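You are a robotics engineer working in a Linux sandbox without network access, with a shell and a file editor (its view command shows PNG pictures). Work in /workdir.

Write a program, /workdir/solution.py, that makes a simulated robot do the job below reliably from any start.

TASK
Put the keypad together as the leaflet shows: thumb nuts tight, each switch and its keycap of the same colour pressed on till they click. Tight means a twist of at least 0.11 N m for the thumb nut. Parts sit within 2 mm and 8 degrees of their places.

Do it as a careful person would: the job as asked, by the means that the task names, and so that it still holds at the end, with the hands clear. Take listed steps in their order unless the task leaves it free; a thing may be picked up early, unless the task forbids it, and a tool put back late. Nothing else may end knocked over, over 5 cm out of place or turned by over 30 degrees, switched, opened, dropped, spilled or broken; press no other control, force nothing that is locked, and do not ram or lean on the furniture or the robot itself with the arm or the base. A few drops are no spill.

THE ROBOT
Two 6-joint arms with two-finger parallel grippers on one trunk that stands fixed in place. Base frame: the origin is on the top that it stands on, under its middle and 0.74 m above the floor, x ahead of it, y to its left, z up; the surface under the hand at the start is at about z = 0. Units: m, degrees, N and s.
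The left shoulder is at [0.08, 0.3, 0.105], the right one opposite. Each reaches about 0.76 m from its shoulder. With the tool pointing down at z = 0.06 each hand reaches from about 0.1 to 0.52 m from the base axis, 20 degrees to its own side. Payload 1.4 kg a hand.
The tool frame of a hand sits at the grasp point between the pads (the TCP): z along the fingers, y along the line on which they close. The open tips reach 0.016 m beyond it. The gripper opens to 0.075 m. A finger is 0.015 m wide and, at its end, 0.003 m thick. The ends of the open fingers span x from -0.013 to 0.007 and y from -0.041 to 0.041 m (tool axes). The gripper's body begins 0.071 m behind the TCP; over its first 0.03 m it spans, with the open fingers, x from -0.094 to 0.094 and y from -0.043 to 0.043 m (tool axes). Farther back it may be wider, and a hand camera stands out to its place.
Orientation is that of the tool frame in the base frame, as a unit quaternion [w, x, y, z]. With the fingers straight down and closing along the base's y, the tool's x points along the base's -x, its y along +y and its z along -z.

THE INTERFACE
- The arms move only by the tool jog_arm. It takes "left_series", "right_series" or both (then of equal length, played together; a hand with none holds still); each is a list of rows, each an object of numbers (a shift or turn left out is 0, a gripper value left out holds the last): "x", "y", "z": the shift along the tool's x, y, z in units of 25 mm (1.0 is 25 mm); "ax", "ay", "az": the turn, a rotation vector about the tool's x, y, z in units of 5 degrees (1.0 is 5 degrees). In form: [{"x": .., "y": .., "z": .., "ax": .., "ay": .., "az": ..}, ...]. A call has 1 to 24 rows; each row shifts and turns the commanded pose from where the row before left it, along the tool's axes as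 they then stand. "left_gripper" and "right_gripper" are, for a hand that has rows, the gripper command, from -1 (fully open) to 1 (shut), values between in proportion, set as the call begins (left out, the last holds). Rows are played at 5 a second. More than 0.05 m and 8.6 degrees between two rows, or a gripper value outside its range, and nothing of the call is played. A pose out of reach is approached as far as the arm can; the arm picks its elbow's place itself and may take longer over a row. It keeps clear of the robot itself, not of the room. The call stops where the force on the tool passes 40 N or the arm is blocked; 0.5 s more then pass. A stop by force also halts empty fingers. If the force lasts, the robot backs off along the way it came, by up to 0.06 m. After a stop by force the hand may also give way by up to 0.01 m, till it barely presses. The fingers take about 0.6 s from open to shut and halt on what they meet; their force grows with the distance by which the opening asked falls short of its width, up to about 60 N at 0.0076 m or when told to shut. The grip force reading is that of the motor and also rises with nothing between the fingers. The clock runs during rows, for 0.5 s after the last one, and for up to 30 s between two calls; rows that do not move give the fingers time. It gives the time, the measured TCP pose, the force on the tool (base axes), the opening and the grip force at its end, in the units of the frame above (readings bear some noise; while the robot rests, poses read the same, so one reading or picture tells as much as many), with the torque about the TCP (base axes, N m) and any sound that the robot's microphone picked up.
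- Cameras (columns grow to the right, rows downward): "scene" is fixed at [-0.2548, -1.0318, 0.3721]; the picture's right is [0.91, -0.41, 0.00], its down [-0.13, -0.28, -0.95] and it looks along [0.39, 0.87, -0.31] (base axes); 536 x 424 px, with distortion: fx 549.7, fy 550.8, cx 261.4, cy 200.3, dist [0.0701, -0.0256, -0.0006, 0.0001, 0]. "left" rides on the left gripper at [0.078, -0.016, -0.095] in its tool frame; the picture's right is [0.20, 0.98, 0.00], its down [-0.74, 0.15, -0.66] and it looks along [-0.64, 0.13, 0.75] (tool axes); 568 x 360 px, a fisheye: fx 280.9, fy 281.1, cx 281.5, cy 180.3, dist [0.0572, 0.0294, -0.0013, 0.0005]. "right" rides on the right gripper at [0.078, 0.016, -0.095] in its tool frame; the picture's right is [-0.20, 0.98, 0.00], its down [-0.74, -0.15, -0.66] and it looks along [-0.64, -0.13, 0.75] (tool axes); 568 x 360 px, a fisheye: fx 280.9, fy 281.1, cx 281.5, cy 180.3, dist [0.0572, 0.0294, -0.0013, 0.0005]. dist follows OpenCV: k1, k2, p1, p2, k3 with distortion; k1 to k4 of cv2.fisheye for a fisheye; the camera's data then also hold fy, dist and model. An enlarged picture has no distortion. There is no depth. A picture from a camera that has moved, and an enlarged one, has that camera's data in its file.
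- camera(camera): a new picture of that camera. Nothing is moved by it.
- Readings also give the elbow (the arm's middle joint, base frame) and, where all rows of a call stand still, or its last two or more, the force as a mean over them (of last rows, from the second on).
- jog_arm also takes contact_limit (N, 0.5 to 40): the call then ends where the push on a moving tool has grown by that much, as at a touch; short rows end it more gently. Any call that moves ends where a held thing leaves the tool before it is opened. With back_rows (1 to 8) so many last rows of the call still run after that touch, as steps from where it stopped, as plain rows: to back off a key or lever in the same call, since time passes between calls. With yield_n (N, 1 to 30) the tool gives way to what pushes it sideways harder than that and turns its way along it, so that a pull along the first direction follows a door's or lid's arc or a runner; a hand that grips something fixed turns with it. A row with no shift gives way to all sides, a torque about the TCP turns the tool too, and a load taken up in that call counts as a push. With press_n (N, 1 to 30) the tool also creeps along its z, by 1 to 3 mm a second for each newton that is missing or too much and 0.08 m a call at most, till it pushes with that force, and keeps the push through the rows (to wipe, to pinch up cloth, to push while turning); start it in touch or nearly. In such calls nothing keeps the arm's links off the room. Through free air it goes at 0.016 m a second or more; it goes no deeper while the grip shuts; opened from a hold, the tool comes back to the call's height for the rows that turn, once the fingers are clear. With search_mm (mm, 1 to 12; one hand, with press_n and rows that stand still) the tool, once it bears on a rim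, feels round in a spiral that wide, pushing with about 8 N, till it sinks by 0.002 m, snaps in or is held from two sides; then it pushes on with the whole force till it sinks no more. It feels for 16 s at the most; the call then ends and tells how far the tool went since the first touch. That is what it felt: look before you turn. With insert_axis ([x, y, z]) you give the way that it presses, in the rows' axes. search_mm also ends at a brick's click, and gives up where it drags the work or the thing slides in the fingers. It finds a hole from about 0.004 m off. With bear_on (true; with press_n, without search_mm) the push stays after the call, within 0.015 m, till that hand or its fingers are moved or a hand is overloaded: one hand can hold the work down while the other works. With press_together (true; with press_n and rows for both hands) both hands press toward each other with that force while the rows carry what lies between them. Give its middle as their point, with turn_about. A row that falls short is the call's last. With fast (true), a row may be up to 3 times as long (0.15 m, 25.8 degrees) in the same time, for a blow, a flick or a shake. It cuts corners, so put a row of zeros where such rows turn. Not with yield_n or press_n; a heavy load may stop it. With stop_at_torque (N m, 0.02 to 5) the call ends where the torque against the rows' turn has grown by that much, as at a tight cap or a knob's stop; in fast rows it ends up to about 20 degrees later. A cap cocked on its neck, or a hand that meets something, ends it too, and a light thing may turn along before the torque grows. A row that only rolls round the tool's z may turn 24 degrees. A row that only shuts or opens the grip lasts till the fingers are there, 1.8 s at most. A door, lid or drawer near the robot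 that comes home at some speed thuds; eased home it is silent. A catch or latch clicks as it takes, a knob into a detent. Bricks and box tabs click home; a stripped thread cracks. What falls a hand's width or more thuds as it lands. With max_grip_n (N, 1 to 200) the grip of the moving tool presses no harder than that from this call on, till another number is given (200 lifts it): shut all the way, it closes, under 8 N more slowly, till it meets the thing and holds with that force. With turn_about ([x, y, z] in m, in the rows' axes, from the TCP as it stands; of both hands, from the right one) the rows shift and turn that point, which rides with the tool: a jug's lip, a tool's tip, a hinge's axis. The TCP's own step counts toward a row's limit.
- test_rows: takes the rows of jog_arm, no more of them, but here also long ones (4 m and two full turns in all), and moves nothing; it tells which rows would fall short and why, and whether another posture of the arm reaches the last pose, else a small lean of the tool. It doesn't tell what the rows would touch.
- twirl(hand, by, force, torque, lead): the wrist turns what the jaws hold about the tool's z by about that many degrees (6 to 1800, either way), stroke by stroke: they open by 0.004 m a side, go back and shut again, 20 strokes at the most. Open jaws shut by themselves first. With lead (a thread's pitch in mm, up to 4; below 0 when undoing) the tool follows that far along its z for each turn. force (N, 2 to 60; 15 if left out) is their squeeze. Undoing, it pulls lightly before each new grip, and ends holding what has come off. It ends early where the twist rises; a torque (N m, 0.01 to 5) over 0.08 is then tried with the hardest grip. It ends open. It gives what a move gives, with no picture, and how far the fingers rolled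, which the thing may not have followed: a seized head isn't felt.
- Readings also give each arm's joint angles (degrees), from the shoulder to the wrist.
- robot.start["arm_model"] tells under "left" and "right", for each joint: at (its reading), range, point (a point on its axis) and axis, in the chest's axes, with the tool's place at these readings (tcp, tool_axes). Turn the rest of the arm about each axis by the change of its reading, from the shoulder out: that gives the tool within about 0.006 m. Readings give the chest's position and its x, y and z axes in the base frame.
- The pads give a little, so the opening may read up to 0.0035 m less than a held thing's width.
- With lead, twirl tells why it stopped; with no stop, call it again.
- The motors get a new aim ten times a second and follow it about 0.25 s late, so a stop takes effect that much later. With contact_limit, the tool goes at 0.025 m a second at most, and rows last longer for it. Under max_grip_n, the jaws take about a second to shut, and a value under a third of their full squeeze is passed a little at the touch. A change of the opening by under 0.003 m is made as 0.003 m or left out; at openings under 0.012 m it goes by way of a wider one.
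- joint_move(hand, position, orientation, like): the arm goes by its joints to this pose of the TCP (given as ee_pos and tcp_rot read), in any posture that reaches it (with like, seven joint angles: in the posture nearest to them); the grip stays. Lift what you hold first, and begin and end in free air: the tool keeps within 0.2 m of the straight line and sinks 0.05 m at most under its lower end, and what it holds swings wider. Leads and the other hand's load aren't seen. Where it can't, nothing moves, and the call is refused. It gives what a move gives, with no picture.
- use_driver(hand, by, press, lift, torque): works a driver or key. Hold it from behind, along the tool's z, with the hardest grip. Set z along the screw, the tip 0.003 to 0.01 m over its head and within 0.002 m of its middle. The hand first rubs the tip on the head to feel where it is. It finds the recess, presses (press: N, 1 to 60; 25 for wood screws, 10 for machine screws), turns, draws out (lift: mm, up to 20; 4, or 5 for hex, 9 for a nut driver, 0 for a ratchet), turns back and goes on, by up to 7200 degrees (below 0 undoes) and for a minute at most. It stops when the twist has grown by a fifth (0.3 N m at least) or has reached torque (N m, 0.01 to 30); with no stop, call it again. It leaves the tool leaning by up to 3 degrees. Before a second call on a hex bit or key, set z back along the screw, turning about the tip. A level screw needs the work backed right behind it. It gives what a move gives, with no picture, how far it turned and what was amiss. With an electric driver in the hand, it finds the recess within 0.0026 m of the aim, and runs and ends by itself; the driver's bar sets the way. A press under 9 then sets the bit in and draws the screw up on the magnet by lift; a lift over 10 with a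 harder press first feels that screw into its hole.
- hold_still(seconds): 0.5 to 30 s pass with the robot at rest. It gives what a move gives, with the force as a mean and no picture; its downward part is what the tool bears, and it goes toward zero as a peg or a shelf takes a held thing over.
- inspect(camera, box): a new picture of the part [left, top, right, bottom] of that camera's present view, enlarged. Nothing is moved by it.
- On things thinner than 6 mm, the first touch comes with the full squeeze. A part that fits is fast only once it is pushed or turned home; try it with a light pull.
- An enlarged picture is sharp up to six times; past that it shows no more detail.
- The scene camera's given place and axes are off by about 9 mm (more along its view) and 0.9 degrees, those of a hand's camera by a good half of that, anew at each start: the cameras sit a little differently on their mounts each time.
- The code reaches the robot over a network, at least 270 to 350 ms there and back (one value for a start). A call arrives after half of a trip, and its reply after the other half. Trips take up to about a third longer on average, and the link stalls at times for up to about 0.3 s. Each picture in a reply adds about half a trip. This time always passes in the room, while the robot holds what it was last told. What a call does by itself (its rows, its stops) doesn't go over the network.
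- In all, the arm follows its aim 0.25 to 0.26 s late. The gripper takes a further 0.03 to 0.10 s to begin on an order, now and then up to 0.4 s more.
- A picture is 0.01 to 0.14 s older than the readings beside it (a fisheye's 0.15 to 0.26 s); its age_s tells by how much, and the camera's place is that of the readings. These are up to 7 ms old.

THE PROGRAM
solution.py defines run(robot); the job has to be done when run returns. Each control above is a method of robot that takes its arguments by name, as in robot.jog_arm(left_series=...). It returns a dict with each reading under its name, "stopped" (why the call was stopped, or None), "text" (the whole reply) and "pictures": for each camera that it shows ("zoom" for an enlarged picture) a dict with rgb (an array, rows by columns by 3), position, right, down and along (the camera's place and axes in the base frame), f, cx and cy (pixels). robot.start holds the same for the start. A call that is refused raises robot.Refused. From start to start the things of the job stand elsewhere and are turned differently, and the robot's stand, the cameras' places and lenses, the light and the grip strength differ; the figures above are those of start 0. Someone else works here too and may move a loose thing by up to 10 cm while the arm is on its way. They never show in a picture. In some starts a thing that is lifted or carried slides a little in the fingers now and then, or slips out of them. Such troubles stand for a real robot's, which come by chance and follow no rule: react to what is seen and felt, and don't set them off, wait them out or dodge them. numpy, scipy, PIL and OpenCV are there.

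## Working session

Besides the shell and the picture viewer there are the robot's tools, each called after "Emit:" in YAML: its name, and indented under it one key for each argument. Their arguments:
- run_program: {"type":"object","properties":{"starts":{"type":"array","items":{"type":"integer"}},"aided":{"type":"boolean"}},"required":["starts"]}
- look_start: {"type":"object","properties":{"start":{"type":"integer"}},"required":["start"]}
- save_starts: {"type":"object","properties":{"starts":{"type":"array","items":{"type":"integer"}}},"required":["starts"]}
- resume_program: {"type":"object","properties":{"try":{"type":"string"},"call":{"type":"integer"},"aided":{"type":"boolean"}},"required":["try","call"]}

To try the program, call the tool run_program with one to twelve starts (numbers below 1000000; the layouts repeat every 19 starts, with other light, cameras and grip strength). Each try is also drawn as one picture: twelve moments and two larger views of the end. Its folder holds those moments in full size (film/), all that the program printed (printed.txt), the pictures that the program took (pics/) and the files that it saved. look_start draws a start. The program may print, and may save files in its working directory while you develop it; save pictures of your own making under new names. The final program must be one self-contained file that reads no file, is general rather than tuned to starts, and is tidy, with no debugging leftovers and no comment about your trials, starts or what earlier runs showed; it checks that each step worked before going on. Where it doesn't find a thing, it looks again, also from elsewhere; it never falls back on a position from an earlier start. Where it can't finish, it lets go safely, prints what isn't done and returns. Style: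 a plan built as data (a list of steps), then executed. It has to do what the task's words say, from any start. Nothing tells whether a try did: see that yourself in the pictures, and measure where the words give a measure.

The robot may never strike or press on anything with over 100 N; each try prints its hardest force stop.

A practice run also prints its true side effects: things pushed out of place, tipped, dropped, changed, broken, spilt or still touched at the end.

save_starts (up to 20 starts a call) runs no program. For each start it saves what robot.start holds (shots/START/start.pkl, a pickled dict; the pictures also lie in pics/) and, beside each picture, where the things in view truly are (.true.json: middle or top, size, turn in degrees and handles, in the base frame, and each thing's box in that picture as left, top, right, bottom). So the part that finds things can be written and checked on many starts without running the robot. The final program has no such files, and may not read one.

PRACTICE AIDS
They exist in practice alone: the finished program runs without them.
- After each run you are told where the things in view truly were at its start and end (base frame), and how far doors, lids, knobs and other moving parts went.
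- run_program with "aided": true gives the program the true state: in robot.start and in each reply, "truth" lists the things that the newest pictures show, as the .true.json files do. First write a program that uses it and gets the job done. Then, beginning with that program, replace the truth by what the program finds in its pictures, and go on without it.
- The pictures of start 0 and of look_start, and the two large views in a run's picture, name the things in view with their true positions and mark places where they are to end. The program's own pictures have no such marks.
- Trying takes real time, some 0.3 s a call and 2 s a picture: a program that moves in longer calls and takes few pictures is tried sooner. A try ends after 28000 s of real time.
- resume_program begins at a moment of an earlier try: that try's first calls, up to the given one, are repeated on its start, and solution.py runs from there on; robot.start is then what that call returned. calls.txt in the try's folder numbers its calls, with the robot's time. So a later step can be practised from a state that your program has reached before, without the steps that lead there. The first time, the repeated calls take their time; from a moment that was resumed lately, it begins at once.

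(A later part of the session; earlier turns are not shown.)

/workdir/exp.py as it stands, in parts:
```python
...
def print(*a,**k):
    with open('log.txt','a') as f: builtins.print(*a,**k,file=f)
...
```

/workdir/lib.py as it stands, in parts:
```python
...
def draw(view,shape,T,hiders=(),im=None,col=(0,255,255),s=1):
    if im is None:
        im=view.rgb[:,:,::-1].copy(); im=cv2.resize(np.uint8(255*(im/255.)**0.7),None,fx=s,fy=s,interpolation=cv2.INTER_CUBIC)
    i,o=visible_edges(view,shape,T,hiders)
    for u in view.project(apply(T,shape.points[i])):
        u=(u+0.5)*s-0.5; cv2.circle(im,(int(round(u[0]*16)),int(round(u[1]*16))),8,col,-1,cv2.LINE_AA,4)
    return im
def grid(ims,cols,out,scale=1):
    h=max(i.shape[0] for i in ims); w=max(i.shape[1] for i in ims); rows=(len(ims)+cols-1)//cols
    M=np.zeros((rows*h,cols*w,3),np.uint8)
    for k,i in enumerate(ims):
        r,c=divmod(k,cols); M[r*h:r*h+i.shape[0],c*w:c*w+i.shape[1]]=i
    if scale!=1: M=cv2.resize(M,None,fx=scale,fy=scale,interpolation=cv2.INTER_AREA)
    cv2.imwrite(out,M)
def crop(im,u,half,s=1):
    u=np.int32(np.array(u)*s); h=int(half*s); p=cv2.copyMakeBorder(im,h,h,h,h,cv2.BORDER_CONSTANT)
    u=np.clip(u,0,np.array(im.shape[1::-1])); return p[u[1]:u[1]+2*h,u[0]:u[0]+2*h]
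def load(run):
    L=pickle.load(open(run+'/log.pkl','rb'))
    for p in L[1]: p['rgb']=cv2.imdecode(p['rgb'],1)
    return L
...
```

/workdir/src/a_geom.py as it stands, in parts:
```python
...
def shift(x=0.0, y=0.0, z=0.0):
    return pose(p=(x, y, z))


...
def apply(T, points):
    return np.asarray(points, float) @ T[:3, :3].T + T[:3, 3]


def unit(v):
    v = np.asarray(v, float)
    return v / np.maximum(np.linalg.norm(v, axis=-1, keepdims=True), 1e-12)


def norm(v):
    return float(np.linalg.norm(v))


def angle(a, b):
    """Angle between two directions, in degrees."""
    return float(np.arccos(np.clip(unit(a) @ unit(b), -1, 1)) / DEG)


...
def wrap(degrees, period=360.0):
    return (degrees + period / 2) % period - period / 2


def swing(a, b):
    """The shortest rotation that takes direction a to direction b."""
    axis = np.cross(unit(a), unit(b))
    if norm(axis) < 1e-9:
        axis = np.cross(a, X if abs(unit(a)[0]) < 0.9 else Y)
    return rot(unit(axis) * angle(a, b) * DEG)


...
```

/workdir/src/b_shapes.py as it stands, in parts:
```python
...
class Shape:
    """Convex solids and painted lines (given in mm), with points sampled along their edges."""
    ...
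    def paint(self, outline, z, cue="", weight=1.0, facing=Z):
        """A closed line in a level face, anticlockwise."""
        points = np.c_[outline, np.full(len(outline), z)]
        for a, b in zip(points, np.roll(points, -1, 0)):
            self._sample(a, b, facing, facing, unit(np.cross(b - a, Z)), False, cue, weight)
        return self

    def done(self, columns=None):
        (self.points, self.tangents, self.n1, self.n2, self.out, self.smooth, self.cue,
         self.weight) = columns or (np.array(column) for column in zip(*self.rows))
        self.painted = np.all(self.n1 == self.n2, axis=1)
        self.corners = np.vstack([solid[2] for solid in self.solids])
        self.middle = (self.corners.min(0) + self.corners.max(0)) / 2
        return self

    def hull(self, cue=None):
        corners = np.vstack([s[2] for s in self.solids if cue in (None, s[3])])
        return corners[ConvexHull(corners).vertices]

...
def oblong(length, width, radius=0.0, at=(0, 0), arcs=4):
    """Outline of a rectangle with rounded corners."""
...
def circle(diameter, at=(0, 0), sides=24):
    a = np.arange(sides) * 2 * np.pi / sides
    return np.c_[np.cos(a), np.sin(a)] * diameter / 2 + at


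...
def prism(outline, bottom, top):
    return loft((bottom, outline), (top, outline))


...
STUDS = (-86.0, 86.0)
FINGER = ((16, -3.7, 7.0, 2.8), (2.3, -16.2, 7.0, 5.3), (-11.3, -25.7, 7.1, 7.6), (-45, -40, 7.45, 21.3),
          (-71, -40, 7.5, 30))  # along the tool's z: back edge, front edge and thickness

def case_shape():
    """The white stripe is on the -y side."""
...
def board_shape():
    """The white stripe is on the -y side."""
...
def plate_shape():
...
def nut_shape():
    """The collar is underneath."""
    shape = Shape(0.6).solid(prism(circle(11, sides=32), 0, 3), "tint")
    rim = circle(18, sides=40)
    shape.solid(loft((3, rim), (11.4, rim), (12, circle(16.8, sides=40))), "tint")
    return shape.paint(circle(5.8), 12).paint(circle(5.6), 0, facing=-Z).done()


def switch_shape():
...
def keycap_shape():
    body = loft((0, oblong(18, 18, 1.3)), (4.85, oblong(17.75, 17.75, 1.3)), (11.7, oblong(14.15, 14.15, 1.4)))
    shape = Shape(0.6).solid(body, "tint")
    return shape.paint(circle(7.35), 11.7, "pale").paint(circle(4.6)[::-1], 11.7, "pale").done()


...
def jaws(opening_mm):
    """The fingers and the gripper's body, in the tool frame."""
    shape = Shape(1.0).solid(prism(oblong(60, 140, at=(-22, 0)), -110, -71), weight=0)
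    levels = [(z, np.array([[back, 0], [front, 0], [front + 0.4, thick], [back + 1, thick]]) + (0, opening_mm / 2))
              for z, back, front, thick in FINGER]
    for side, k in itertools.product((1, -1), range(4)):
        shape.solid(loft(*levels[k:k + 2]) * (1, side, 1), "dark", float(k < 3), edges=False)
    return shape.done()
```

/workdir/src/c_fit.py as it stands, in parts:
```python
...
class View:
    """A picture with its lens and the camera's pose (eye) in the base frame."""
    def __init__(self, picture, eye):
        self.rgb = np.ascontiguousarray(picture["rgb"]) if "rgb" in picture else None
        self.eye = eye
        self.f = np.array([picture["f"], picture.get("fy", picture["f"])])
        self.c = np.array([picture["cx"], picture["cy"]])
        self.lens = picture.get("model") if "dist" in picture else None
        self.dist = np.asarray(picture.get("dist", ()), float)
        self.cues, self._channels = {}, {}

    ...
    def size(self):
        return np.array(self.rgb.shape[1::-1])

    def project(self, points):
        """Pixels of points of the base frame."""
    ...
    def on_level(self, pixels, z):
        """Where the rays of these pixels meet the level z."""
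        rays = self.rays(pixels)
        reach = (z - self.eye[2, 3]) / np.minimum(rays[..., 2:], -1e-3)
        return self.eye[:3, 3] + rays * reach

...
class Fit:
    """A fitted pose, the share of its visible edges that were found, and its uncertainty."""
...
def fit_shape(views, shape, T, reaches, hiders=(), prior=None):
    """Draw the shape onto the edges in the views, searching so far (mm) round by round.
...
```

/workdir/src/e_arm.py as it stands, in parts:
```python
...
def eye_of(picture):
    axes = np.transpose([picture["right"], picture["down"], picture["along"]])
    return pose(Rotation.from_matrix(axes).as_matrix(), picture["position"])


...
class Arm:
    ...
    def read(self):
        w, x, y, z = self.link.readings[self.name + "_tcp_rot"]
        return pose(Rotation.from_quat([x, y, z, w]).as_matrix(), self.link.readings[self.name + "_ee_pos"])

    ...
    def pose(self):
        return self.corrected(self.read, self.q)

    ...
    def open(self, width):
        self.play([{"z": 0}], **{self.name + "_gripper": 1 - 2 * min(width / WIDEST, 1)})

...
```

```bash
cd /workdir && python3 - <<'E'
import re
p='src/b_shapes.py'; s=open(p).read()
s=s.replace('''FINGER = ((16, -3.7, 7.0, 2.8), (2.3, -16.2, 7.0, 5.3), (-11.3, -25.7, 7.1, 7.6), (-45, -40, 7.45, 21.3),
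          (-71, -40, 7.5, 30))  # along the tool's z: back edge, front edge and thickness''',
'''FINGER = ((16, -3.7, 7.0, 2.8), (2.3, -16.2, 7.0, 5.3), (-11.3, -25.7, 7.1, 7.6), (-30, -48, 7.3, 15),
          (-43, -94, 7.45, 21), (-62, -94, 7.5, 24))  # along the tool's z: back edge, front edge and thickness''')
s=s.replace('''shape = Shape(1.0).solid(prism(oblong(60, 140, at=(-22, 0)), -110, -71), weight=0)''','''shape = Shape(1.0).solid(prism(oblong(100, 86, at=(-44, 0)), -110, -62), weight=0)''')
s=s.replace('itertools.product((1, -1), range(4))','itertools.product((1, -1), range(5))').replace('float(k < 3)','float(k < 3)')
s=s.replace('''    return shape.paint(circle(7.35), 11.7, "pale").paint(circle(4.6)[::-1], 11.7, "pale").done()''','''    shape.paint(oblong(4.4, 4.4), 0, "pale", facing=-Z)
    return shape.paint(circle(7.35), 11.7, "pale").paint(circle(4.6)[::-1], 11.7, "pale").done()''')
s+='''

SHAPES = {"case": case_shape(), "board": board_shape(), "plate": plate_shape(), "nut": nut_shape(),
          "switch": switch_shape(), "keycap": keycap_shape()}
LARGE, SMALL = ("case", "board", "plate"), ("nut", "switch", "keycap")
'''
open(p,'w').write(s)
E
cat > src/f_find.py <<'E'


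# ---------------------------------------------------------------- finding things in pictures

HUES = {"red": 2, "orange": 23, "yellow": 47, "green": 133, "blue": 225, "purple": 277, "brass": 39}
HUE_BANDS = ((-25, 13), (13, 70), (105, 160), (200, 250), (250, 310))


def colours(view):
    """Hue (degrees), saturation and greenness of each pixel."""
    if view.colours is None:
        rgb = cv2.GaussianBlur(view.rgb, (0, 0), 0.6 if view.lens else 1.2).astype(np.float32) + 3
        hue, saturation, _ = cv2.cvtColor(rgb / 258, cv2.COLOR_RGB2HSV).transpose(2, 0, 1)
        view.colours = wrap(hue - 150) + 150, saturation, np.log(rgb[..., 1] ** 2 / rgb[..., 0] / rgb[..., 2])
    return view.colours


def tinted(view, low, high):
    """Which pixels have a strong colour within these hues."""
    hue, saturation, _ = colours(view)
    return (hue > low) & (hue <= high) & (saturation > np.where((hue > 15) & (hue < 70), 0.5, 0.42))


def set_tint(view, hue):
    view.cues["tint"] = np.float32(tinted(view, hue - 19, hue + 19))


def cover(view, placed, margin=0):
    """Which pixels the given shapes, each with its pose, cover."""
    mask = np.zeros(view.size[::-1], np.uint8)
    for shape, T in placed:
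        for solid in shape.solids:
            corners = apply(T, solid[2])
            points = np.vstack([corners, ((corners[:, None] + corners) / 2).reshape(-1, 3)]) if view.lens else corners
            cv2.fillConvexPoly(mask, cv2.convexHull(np.int32(view.project(points).clip(-3000, 3000))), 1)
    return cv2.dilate(mask, np.ones((2 * margin + 1,) * 2, np.uint8)) > 0


def blobs(view):
    """Coloured patches as large as a small part would be: their hues, places and outlines."""
    found = []
    for band in HUE_BANDS:
        mask = tinted(view, *band) & ~cover(view, view.hiders)
        mask = cv2.morphologyEx(np.uint8(mask), cv2.MORPH_CLOSE, np.ones((3, 3), np.uint8))
        for outline in cv2.findContours(mask, cv2.RETR_EXTERNAL, cv2.CHAIN_APPROX_SIMPLE)[0]:
            if len(outline) < 4:
                continue
            outline = cv2.convexHull(outline)[:, 0]
            centre, sides, _ = cv2.minAreaRect(outline)
            place = view.on_level(np.array(centre), 0.009)
            distance = norm(place - view.eye[:3, 3])
            scale = view.f[0] / distance * MM
            if distance < 0.62 and 9 < max(sides) / scale < 36 and min(sides) / scale > 4.5:
                patch = cv2.fillConvexPoly(np.zeros_like(mask), outline, 1) & mask
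                found.append((float(np.median(colours(view)[0][patch > 0])), place, outline))
    return found


@functools.lru_cache(None)
def silhouettes(kind):
    """Turns of a small part, how far its coloured body reaches in 32 directions in each, and its middle."""
    k = np.arange(400) + 0.5
    z, around = 1 - k / 200, k * np.pi * (3 - 5 ** 0.5)
    axes = np.c_[np.sqrt(1 - z ** 2) * np.cos(around), np.sqrt(1 - z ** 2) * np.sin(around), z]
    spins = [0] if kind == "nut" else range(0, 90, 10)
    turns = np.array([swing(Z, axis) @ rot(Z * spin * DEG) for axis in axes for spin in spins])
    corners = SHAPES[kind].hull("tint")
    middle = (corners.min(0) + corners.max(0)) / 2
    return turns, (circle(2, sides=32) @ turns[:, :2] @ (corners - middle).T).max(2), middle


def rough_poses(view, kind, outline, count):
    """Poses in which the part has about this outline: upright first, then the best others."""
    rays = view.rays(outline)
    basis, ring = swing(Z, unit(rays.mean(0))), circle(2, sides=32)
    rays = rays @ basis
    reach = (rays[:, :2] / rays[:, 2:] @ ring.T).max(0)
    turns, reaches, middle = silhouettes(kind)
    centred = np.eye(32) - ring @ ring.T / 16
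    scale = reaches @ centred @ reach / ((reaches @ centred) ** 2).sum(1)
    misfit = np.linalg.norm((reaches * scale[:, None] - reach) @ centred, axis=1) / scale
    turns = basis @ turns
    chosen = [np.argmin(misfit + (turns[:, 2, 2] < 0.988))]
    for index in np.argsort(misfit):
        if len(chosen) > count:
            break
        if all(turns[index, :, 2] @ turns[other, :, 2] < 0.94 for other in chosen):
            chosen.append(index)
    poses = []
    for index in chosen:
        offset = ring.T @ (reach - scale[index] * reaches[index]) / 16
        R = turns[index] if poses else swing(turns[index, :, 2], Z) @ turns[index]
        poses.append(pose(R, view.eye[:3, 3] + basis @ np.r_[offset, 1] / scale[index] - R @ middle))
    return poses


def recognise(view, hue, near, kinds=SMALL, hiders=None):
    """The small part of this hue nearest to a place in an enlarged picture: its kind and fit."""
    hiders = view.hiders if hiders is None else hiders
    set_tint(view, hue)
    mask = cv2.morphologyEx(np.uint8(view.cues["tint"]), cv2.MORPH_OPEN, np.ones((3, 3), np.uint8))
    width = max(3, int(2 * MM * view.scale(near)))
    mask = cv2.morphologyEx(mask, cv2.MORPH_CLOSE, np.ones((width, width), np.uint8))
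    least, pixel = (7 * MM * view.scale(near)) ** 2, view.project(near)
    outlines = [cv2.convexHull(c) for c in cv2.findContours(mask, cv2.RETR_EXTERNAL, cv2.CHAIN_APPROX_SIMPLE)[0]]
    outlines = [c[:, 0] for c in outlines if least < cv2.contourArea(c) < 16 * least]
    best = None, Fit(np.eye(4))
    if outlines:
        outline = min(outlines, key=lambda c: norm(c.mean(0) - pixel))
        starts = {kind: rough_poses(view, kind, outline, 10) for kind in kinds}
        for rank, kind in itertools.product(range(11), kinds):
            if rank and kind == kinds[0] and best[1].score > 0.72 - 0.015 * rank:
                break
            fit = fit_shape([view], SHAPES[kind], starts[kind][rank], (2, 1, 0.6, 0.3), hiders)
            shown = cv2.convexHull(np.float32(view.project(apply(fit.T, SHAPES[kind].hull("tint")))))
            common = cv2.intersectConvexConvex(shown, np.float32(outline))[0]
            fit.score *= min(1.0, common / cv2.contourArea(outline) / 0.9, common / cv2.contourArea(shown) / 0.6)
            if fit.score > best[1].score:
                best = kind, fit
    return best


def hue_of(view, kind, T):
    """The hue that a part shows where it is fitted."""
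    hue, saturation, _ = colours(view)
    patch = cover(view, [(SHAPES[kind], T)]) & ~cover(view, view.hiders)
    patch &= saturation >= np.percentile(saturation[patch], 50)
    return float(np.median(hue[patch]))
E
sed -i 's/self.cues, self._channels = {}, {}/self.cues, self._channels, self.colours = {}, {}, None/' src/c_fit.py
cat > t16.py <<'E'
from lib import *
ims=[]
for s in map(int,sys.argv[1:]):
    L=load(f'runs/008_start{s}')
    for p in L[1]:
        t=p.get('thing')
        if not t or t['size'][0]>0.03 or t['name']=='cell': continue
        v=View(p,eye_of(p)); v.hiders=[(jaws(round(p['width']/MM)),pose(p['tcp'][1],p['tcp'][0]))]
        col,kind=t['name'].split(); hue=HUES.get(col,39); t0=time.time()
        k,f=recognise(v,hue,np.array(t['centre']))
        tilt=angle(f.T[:3,2],Z); bad=k!=kind or abs(tilt-t['tilt'])>10 or f.score<0.55
        print(s,t['name'],t['tilt'],'close' if p.get('close') else '','->',k,'%.2f tilt %.0f hue %.0f'%(f.score,tilt,hue_of(v,k,f.T) if k else -99),(apply(f.T,SHAPES[kind].middle)-t['centre'])*1e3,'%.1fs'%(time.time()-t0),'BAD'*int(bad))
        if bad: ims.append(crop(draw(v,SHAPES[k or kind],f.T,v.hiders),v.project(apply(f.T,SHAPES[kind].middle) if k else np.array(t['centre'])),110))
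if ims: grid(ims,8,'v/a.png')
E
OMP_NUM_THREADS=1 python3 t16.py 2 4 5 12 15 > o1.txt; grep -c . o1.txt; grep BAD o1.txt; grep -v BAD o1.txt | awk 'NR%6==0'
```

```text
117
2 green switch 0  -> keycap 0.74 tilt 151 hue 117 [ 56.43 -21.97 -72.8 ] 0.2s BAD
2 green keycap 0  -> keycap 0.63 tilt 179 hue 119 [ -2.81 -97.61 -50.88] 0.3s BAD
2 green switch 0 close -> keycap 0.66 tilt 151 hue 117 [ 38.19   8.44 -43.72] 0.2s BAD
2 orange switch 0 close -> keycap 0.81 tilt 4 hue 23 [ 18.84  10.09 -11.11] 0.1s BAD
4 blue keycap 0  -> keycap 0.43 tilt 89 hue 222 [ -6.05 -32.63  19.85] 0.4s BAD
4 green keycap 0  -> keycap 0.61 tilt 10 hue 118 [  7.83 -13.97  -8.07] 0.4s BAD
4 purple switch 114 close -> None 0.00 tilt 0 hue -99 [-406.   -331.      2.07] 0.0s BAD
4 red switch 0 close -> keycap 0.68 tilt 59 hue 6 [ 35.84 -10.9  -71.49] 0.1s BAD
4 blue switch 0 close -> None 0.00 tilt 0 hue -99 [-306.   -593.      0.07] 0.0s BAD
4 orange switch 0 close -> keycap 0.61 tilt 60 hue 25 [  3.31  44.56 -59.9 ] 0.3s BAD
5 red switch 0 close -> keycap 0.61 tilt 100 hue 3 [ 26.5   -9.34 -46.45] 0.3s BAD
5 purple switch 0 close -> keycap 0.53 tilt 69 hue 270 [ 11.8   -7.74 -25.45] 0.5s BAD
5 green switch 0 close -> keycap 0.55 tilt 35 hue 129 [  2.82   9.38 -21.78] 0.5s BAD
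5 blue keycap 0 close -> keycap 0.65 tilt 105 hue 221 [11.24 -2.61 -5.93] 0.2s BAD
15 green switch 0  -> nut 0.69 tilt 147 hue 120 [ 79.18 -96.71 -72.69] 0.1s BAD
15 red switch 76  -> keycap 0.52 tilt 55 hue 3 [ 109.08  -76.72 -177.51] 0.4s BAD
15 yellow switch 0  -> keycap 0.69 tilt 2 hue 50 [ 39.3  -41.39 -66.72] 0.1s BAD
15 blue switch 110 close -> None 0.00 tilt 0 hue -99 [-372.   -379.      1.07] 0.0s BAD
15 red switch 76 close -> keycap 0.69 tilt 74 hue 5 [  39.15    2.23 -104.6 ] 0.1s BAD
15 green switch 0 close -> None 0.00 tilt 0 hue -99 [-260.   -359.     -5.93] 0.0s BAD
2 blue keycap 19  -> keycap 0.91 tilt 20 hue 221 [-7.49 18.77  9.59] 0.1s 
2 red keycap 0  -> keycap 0.94 tilt 3 hue 5 [ 8.18  8.58 18.91] 0.1s 
2 thumb nut 0  -> nut 0.80 tilt 1 hue 51 [ 0.52 -1.37  7.24] 0.1s 
2 purple keycap 0 close -> keycap 0.90 tilt 3 hue 280 [-8.88 12.56 13.24] 0.1s 
4 thumb nut 0  -> nut 0.81 tilt 1 hue 47 [24.01 -6.99 12.7 ] 0.1s 
4 red switch 0  -> switch 0.77 tilt 3 hue 6 [-4.6   9.25  3.66] 0.1s 
5 red switch 0  -> switch 0.62 tilt 2 hue 2 [-12.23  -1.32  21.3 ] 0.3s 
5 orange keycap 0  -> keycap 0.93 tilt 1 hue 22 [-5.05 -6.6  -6.88] 0.1s 
5 thumb nut 90  -> nut 0.70 tilt 88 hue 39 [-5.25 10.56 12.47] 0.2s 
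5 thumb nut 90 close -> nut 0.66 tilt 90 hue 39 [-1.47  3.9  -2.43] 0.2s 
12 red keycap 0  -> keycap 0.95 tilt 4 hue 6 [-7.12 17.75 15.56] 0.1s 
12 orange keycap 0  -> keycap 0.93 tilt 3 hue 24 [ -8.68 -15.73   2.76] 0.1s 
12 orange switch 0 close -> switch 0.68 tilt 3 hue 25 [-3.11 -5.46 -3.34] 0.2s 
15 green keycap 0  -> keycap 0.85 tilt 2 hue 123 [ 10.25 -12.42  11.28] 0.1s 
15 green keycap 0  -> keycap 0.83 tilt 3 hue 122 [ 0.18 14.84 -0.99] 0.1s 
15 purple keycap 0 close -> keycap 0.93 tilt 2 hue 281 [ -4.02 -12.57  12.43] 0.1s 
```

View /workdir/v/a.png

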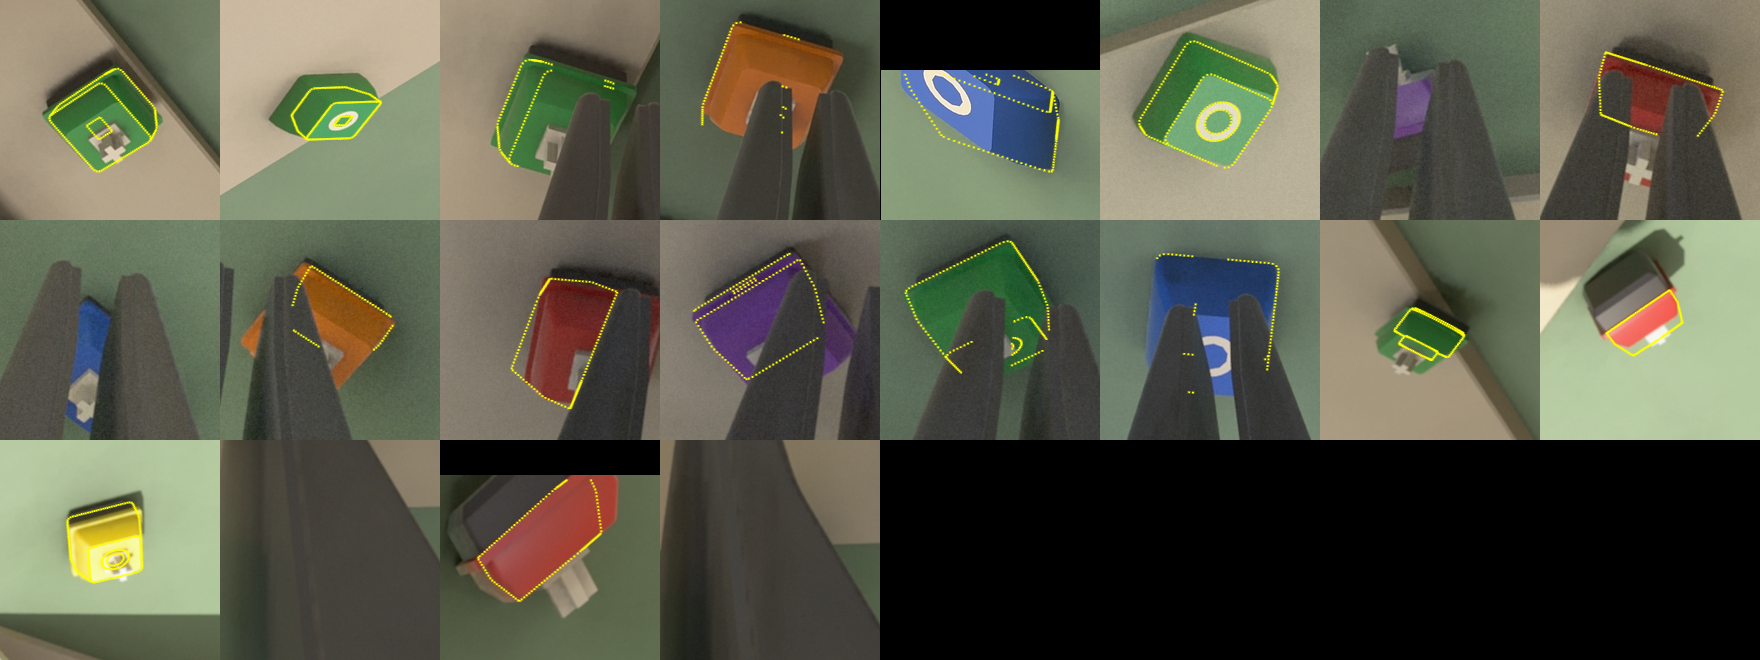

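```bash
cd /workdir && python3 - <<'E'
p='src/f_find.py'; s=open(p).read()
s=s.replace('''    view.cues["tint"] = np.float32(tinted(view, hue - 19, hue + 19))
''','''    """Mark the pixels of this hue that are more strongly coloured than the table and the trays."""
    hues, saturation, _ = colours(view)
    near = np.abs(hues - hue) < (19 if hue < 70 else 26)
    ground = saturation[near & (saturation < 0.46)]
    least = np.percentile(ground, 70) + 0.12 if len(ground) > 0.08 * near.size else 0
    view.cues["tint"] = np.float32(near & (saturation > np.clip(least, 0.33, 0.52)))
''')
s=s.replace('''HUE_BANDS =''','''USUAL_SCORE = {"case": 0.8, "board": 0.85, "plate": 0.85, "nut": 0.78, "switch": 0.72, "keycap": 0.9}
HUE_BANDS =''')
s=s.replace('''    best = None, Fit(np.eye(4))
''','''    best = None, Fit(np.eye(4))
    kinds = [kind for kind in kinds if kind != "nut" or abs(hue - HUES["brass"]) < 22]
''')
s=s.replace("best[1].score > 0.72 - 0.015 * rank","best[1].score > 0.92 - 0.015 * rank")
s=s.replace('''            if fit.score > best[1].score:''','''            off_level = abs(apply(fit.T, SHAPES[kind].middle)[2] - near[2])
            fit.score /= USUAL_SCORE[kind] * (1 + (off_level / 0.06) ** 3)
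            if fit.score > best[1].score:''')
open(p,'w').write(s)
p='t16.py'; s=open(p).read()
s=s.replace("or t['name']=='cell'","or t['name']=='cell' or p.get('close')").replace('f.score<0.55','f.score<0.8')
open(p,'w').write(s)
E
OMP_NUM_THREADS=1 python3 t16.py 2 4 5 12 15 > o1.txt; grep -c . o1.txt; grep BAD o1.txt; grep -E "nut|yellow|orange" o1.txt | awk '{print $2,$3,$(NF-6),$(NF-5),$(NF-4)}' | grep -o "^[a-z]* [a-z]*\|hue [0-9]*" | paste -s | cut -c1-900
```

```text
88
2 yellow switch 114  -> switch 0.75 tilt 108 hue 50 [-0.45 27.69 30.46] 0.5s BAD
4 blue keycap 0  -> keycap 0.62 tilt 82 hue 222 [ 17.61 -25.45  -6.17] 0.3s BAD
4 purple switch 114  -> switch 0.78 tilt 114 hue 273 [ 4.27  3.52 -1.12] 0.3s BAD
12 red switch 76  -> switch 0.95 tilt 113 hue 7 [ 18.1  -18.32   2.19] 0.1s BAD
15 red switch 76  -> switch 0.41 tilt 54 hue 4 [ 19.35 -22.33 -41.51] 0.3s BAD
15 yellow switch 0  -> switch 0.93 tilt 11 hue 50 [-9.87 -6.98 -7.13] 0.1s BAD
thumb nut	hue 39	yellow switch	hue 50	yellow keycap	hue 48	thumb nut	hue 52	yellow switch	hue 46	thumb nut	orange switch	hue 23	orange keycap	hue 22	orange switch	thumb nut	hue 51	orange switch	hue 25	thumb nut	hue 40	thumb nut	hue 47	orange keycap	hue 25	thumb nut	hue 54	thumb nut	hue 53	yellow switch	hue 48	orange keycap	yellow switch	hue 49	thumb nut	hue 40	orange keycap	hue 22	thumb nut	hue 41	orange switch	hue 23	thumb nut	hue 39	orange keycap	hue 22	orange switch	hue 25	orange keycap	hue 22	yellow keycap	hue 48	yellow keycap	hue 51	thumb nut	hue 43	orange keycap	hue 24	thumb nut	hue 43	orange switch	hue 22	thumb nut	hue 39	thumb nut	hue 39	orange keycap	hue 24	thumb nut	hue 38	yellow switch	hue 50	yellow keycap	hue 47	thumb nut	hue 48
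```

View /workdir/v/a.png

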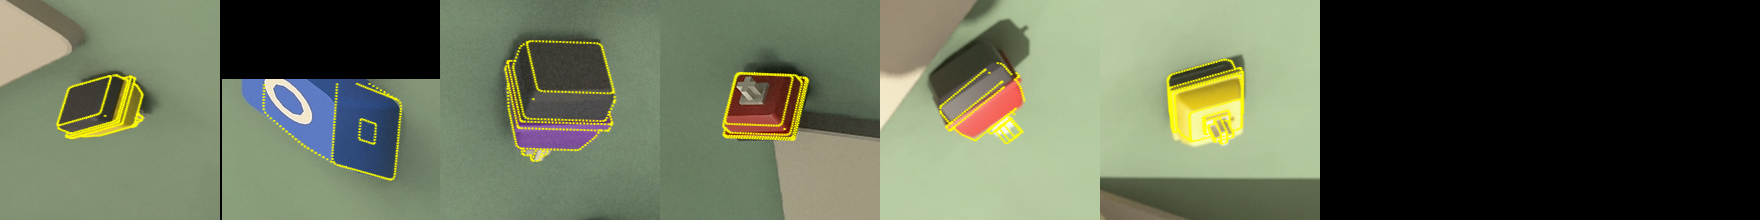

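```bash
cd /workdir && python3 - <<'E'
p='src/f_find.py'; s=open(p).read()
a=s.index('@functools.lru_cache(None)\ndef silhouettes'); b=s.index('def hue_of')
s=s[:a]+'''def coloured_area(view, kind, T):
    """Which pixels the coloured body of a small part would fill."""
    mask = np.zeros(view.size[::-1], np.uint8)
    solids = SHAPES[kind].solids
    for _, _, corners, cue in solids[::1 if apply(inv(T), view.eye[:3, 3])[2] > 5 * MM else -1]:
        pixels = np.int32(view.project(apply(T, corners)).clip(-3000, 3000) * 16)
        cv2.fillConvexPoly(mask, cv2.convexHull(pixels), int(cue == "tint"), shift=4)
    return mask


def outlines_of(mask, pixels_per_mm):
    """Convex outlines of a mask's patches, without slivers."""
    for operation, width in ((cv2.MORPH_OPEN, 0.9), (cv2.MORPH_CLOSE, 2.0)):
        mask = cv2.morphologyEx(mask, operation, np.ones((int(width * pixels_per_mm / 2) * 2 + 1,) * 2, np.uint8))
    return [cv2.convexHull(c)[:, 0] for c in cv2.findContours(mask, cv2.RETR_EXTERNAL, cv2.CHAIN_APPROX_SIMPLE)[0]]


@functools.lru_cache(None)
def silhouettes(kind):
    """Turns of a small part, and how far its colour reaches from its middle in 32 directions in each."""
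    view = View({"rgb": np.zeros((120, 120, 3), np.uint8), "f": 1000, "cx": 60, "cy": 60}, shift(z=-0.25))
    turns, reaches = [], []
    for tilt in range(0, 181, 9):
        for side in range(0, 90, 90 if kind == "nut" else 10):
            R = rot(X * tilt * DEG) @ rot(Z * side * DEG)
            outlines = outlines_of(coloured_area(view, kind, pose(R, -R @ SHAPES[kind].middle)), 4)
            for spin in range(0, 360, 10) if outlines else ():
                turns.append(rot(Z * spin * DEG) @ R)
                points = (np.vstack(outlines) - 60) / 4000 @ rot(Z * spin * DEG)[:2, :2].T
                reaches.append((points @ circle(2, sides=32).T).max(0))
    return np.array(turns), np.array(reaches)


def rough_poses(view, kind, outline, distance, count):
    """Poses in which the part has about this outline: upright first, then the best others."""
    rays = view.rays(outline)
    basis, ring = swing(Z, unit(rays.mean(0))), circle(2, sides=32)
    rays = rays @ basis
    reach = (rays[:, :2] / rays[:, 2:] @ ring.T).max(0)
    turns, reaches = silhouettes(kind)
    centred = np.eye(32) - ring @ ring.T / 16
    scale = (reaches @ centred @ reach / ((reaches @ centred) ** 2).sum(1) + 0.5 / distance) / 1.5
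    misfit = np.linalg.norm((reaches * scale[:, None] - reach) @ centred, axis=1) / scale
    turns = basis @ turns
    chosen = [np.argmin(misfit + (turns[:, 2, 2] < 0.99))]
    for _ in range(count):
        chosen.append(np.argmin(misfit))
        misfit[turns[:, :, 2] @ turns[chosen[-1], :, 2] > 0.95] = np.inf
    poses = []
    for index in chosen:
        offset = ring.T @ (reach - scale[index] * reaches[index]) / 16
        R = turns[index] if poses else swing(turns[index, :, 2], Z) @ turns[index]
        poses.append(pose(R, view.eye[:3, 3] + basis @ np.r_[offset, 1] / scale[index] - R @ SHAPES[kind].middle))
    return poses


def likeness(view, kind, fit, hiders):
    """How well a fit of a small part explains the picture's edges and colour; about 1 when it is right."""
    drawn = coloured_area(view, kind, fit.T) > 0
    around = cover(view, [(SHAPES[kind], fit.T)], int(2 * MM * view.scale(fit.T[:3, 3]))) & ~cover(view, hiders)
    shown = view.cues["tint"] > 0
    overlap = (drawn & shown & around).sum() / max(((drawn | shown) & around).sum(), 1)
    return fit.score / USUAL_SCORE[kind] * min(1.0, overlap / 0.78)


def recognise(view, hue, near, kinds=SMALL, hiders=()):
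    """The small part of this hue that is nearest to a place in an enlarged picture: its kind and fit."""
    set_tint(view, hue)
    hiders, scale, pixel = view.hiders + list(hiders), view.scale(near) * MM, view.project(near)
    outlines = [outline for outline in outlines_of(np.uint8(view.cues["tint"]), scale)
                if 40 < cv2.contourArea(outline) / scale ** 2 < 800]
    kinds = [kind for kind in kinds if kind != "nut" or abs(hue - HUES["brass"]) < 22]
    best = None, Fit(np.eye(4))
    if not outlines:
        return best
    outline = min(outlines, key=lambda points: norm(points.mean(0) - pixel))
    distance = norm(view.on_level(outline.mean(0), near[2]) - view.eye[:3, 3])
    starts = {kind: rough_poses(view, kind, outline, distance, 10) for kind in kinds}
    for rank, kind in itertools.product(range(11), kinds):
        if rank and kind == kinds[0] and best[1].score > 0.95 - 0.015 * rank:
            break
        fit = fit_shape([view], SHAPES[kind], starts[kind][rank], (2, 1, 0.6, 0.3), hiders)
        if fit.score / USUAL_SCORE[kind] > best[1].score:
            off_level = abs(apply(fit.T, SHAPES[kind].middle)[2] - near[2])
            fit.score = likeness(view, kind, fit, hiders) / (1 + (off_level / 0.06) ** 3)
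            best = max(best, (kind, fit), key=lambda found: found[1].score)
    return best


'''+s[b:]
open(p,'w').write(s)
E
OMP_NUM_THREADS=1 python3 t16.py 2 4 5 12 15 > o1.txt; grep -c . o1.txt; grep BAD o1.txt; head -4 o1.txt; awk '{for(i=1;i<=NF;i++) if($i=="->") print $(i+1),$(i+2)}' o1.txt | sort | awk '{a[$1]=a[$1]" "$2} END{for(k in a) print k,a[k]}'
```

```text
88
4 blue keycap 0  -> keycap 0.55 tilt 36 hue 222 [  8.58 -28.83   3.68] 0.3s BAD
12 thumb nut 0  -> nut 0.70 tilt 27 hue 43 [  2.38 -11.46 -21.25] 0.5s BAD
2 red switch 0  -> switch 1.10 tilt 1 hue 6 [7.32 1.12 5.76] 0.6s 
2 thumb nut 0  -> nut 0.87 tilt 3 hue 39 [-1.27 14.14 32.38] 0.3s 
2 yellow switch 114  -> switch 0.81 tilt 112 hue 50 [ 0.83 18.32 35.09] 0.4s 
2 purple switch 0  -> switch 1.00 tilt 4 hue 279 [-3.05 20.48 23.89] 0.0s 
switch  0.81 0.90 0.95 0.95 0.95 0.97 0.97 0.98 0.98 0.99 1.00 1.01 1.01 1.01 1.02 1.04 1.05 1.06 1.06 1.06 1.07 1.08 1.09 1.10 1.10 1.11 1.15 1.18 1.20
nut  0.70 0.87 0.88 0.89 0.90 0.94 0.95 0.98 0.99 1.00 1.02 1.02 1.02 1.02 1.03 1.05 1.07
keycap  0.55 0.88 0.92 0.94 0.96 0.96 0.97 0.97 0.98 0.99 0.99 1.00 1.00 1.01 1.01 1.01 1.01 1.02 1.02 1.02 1.02 1.03 1.03 1.03 1.03 1.04 1.04 1.04 1.04 1.05 1.05 1.05 1.05 1.05 1.05 1.06 1.06 1.06 1.06 1.06 1.08 1.08
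```

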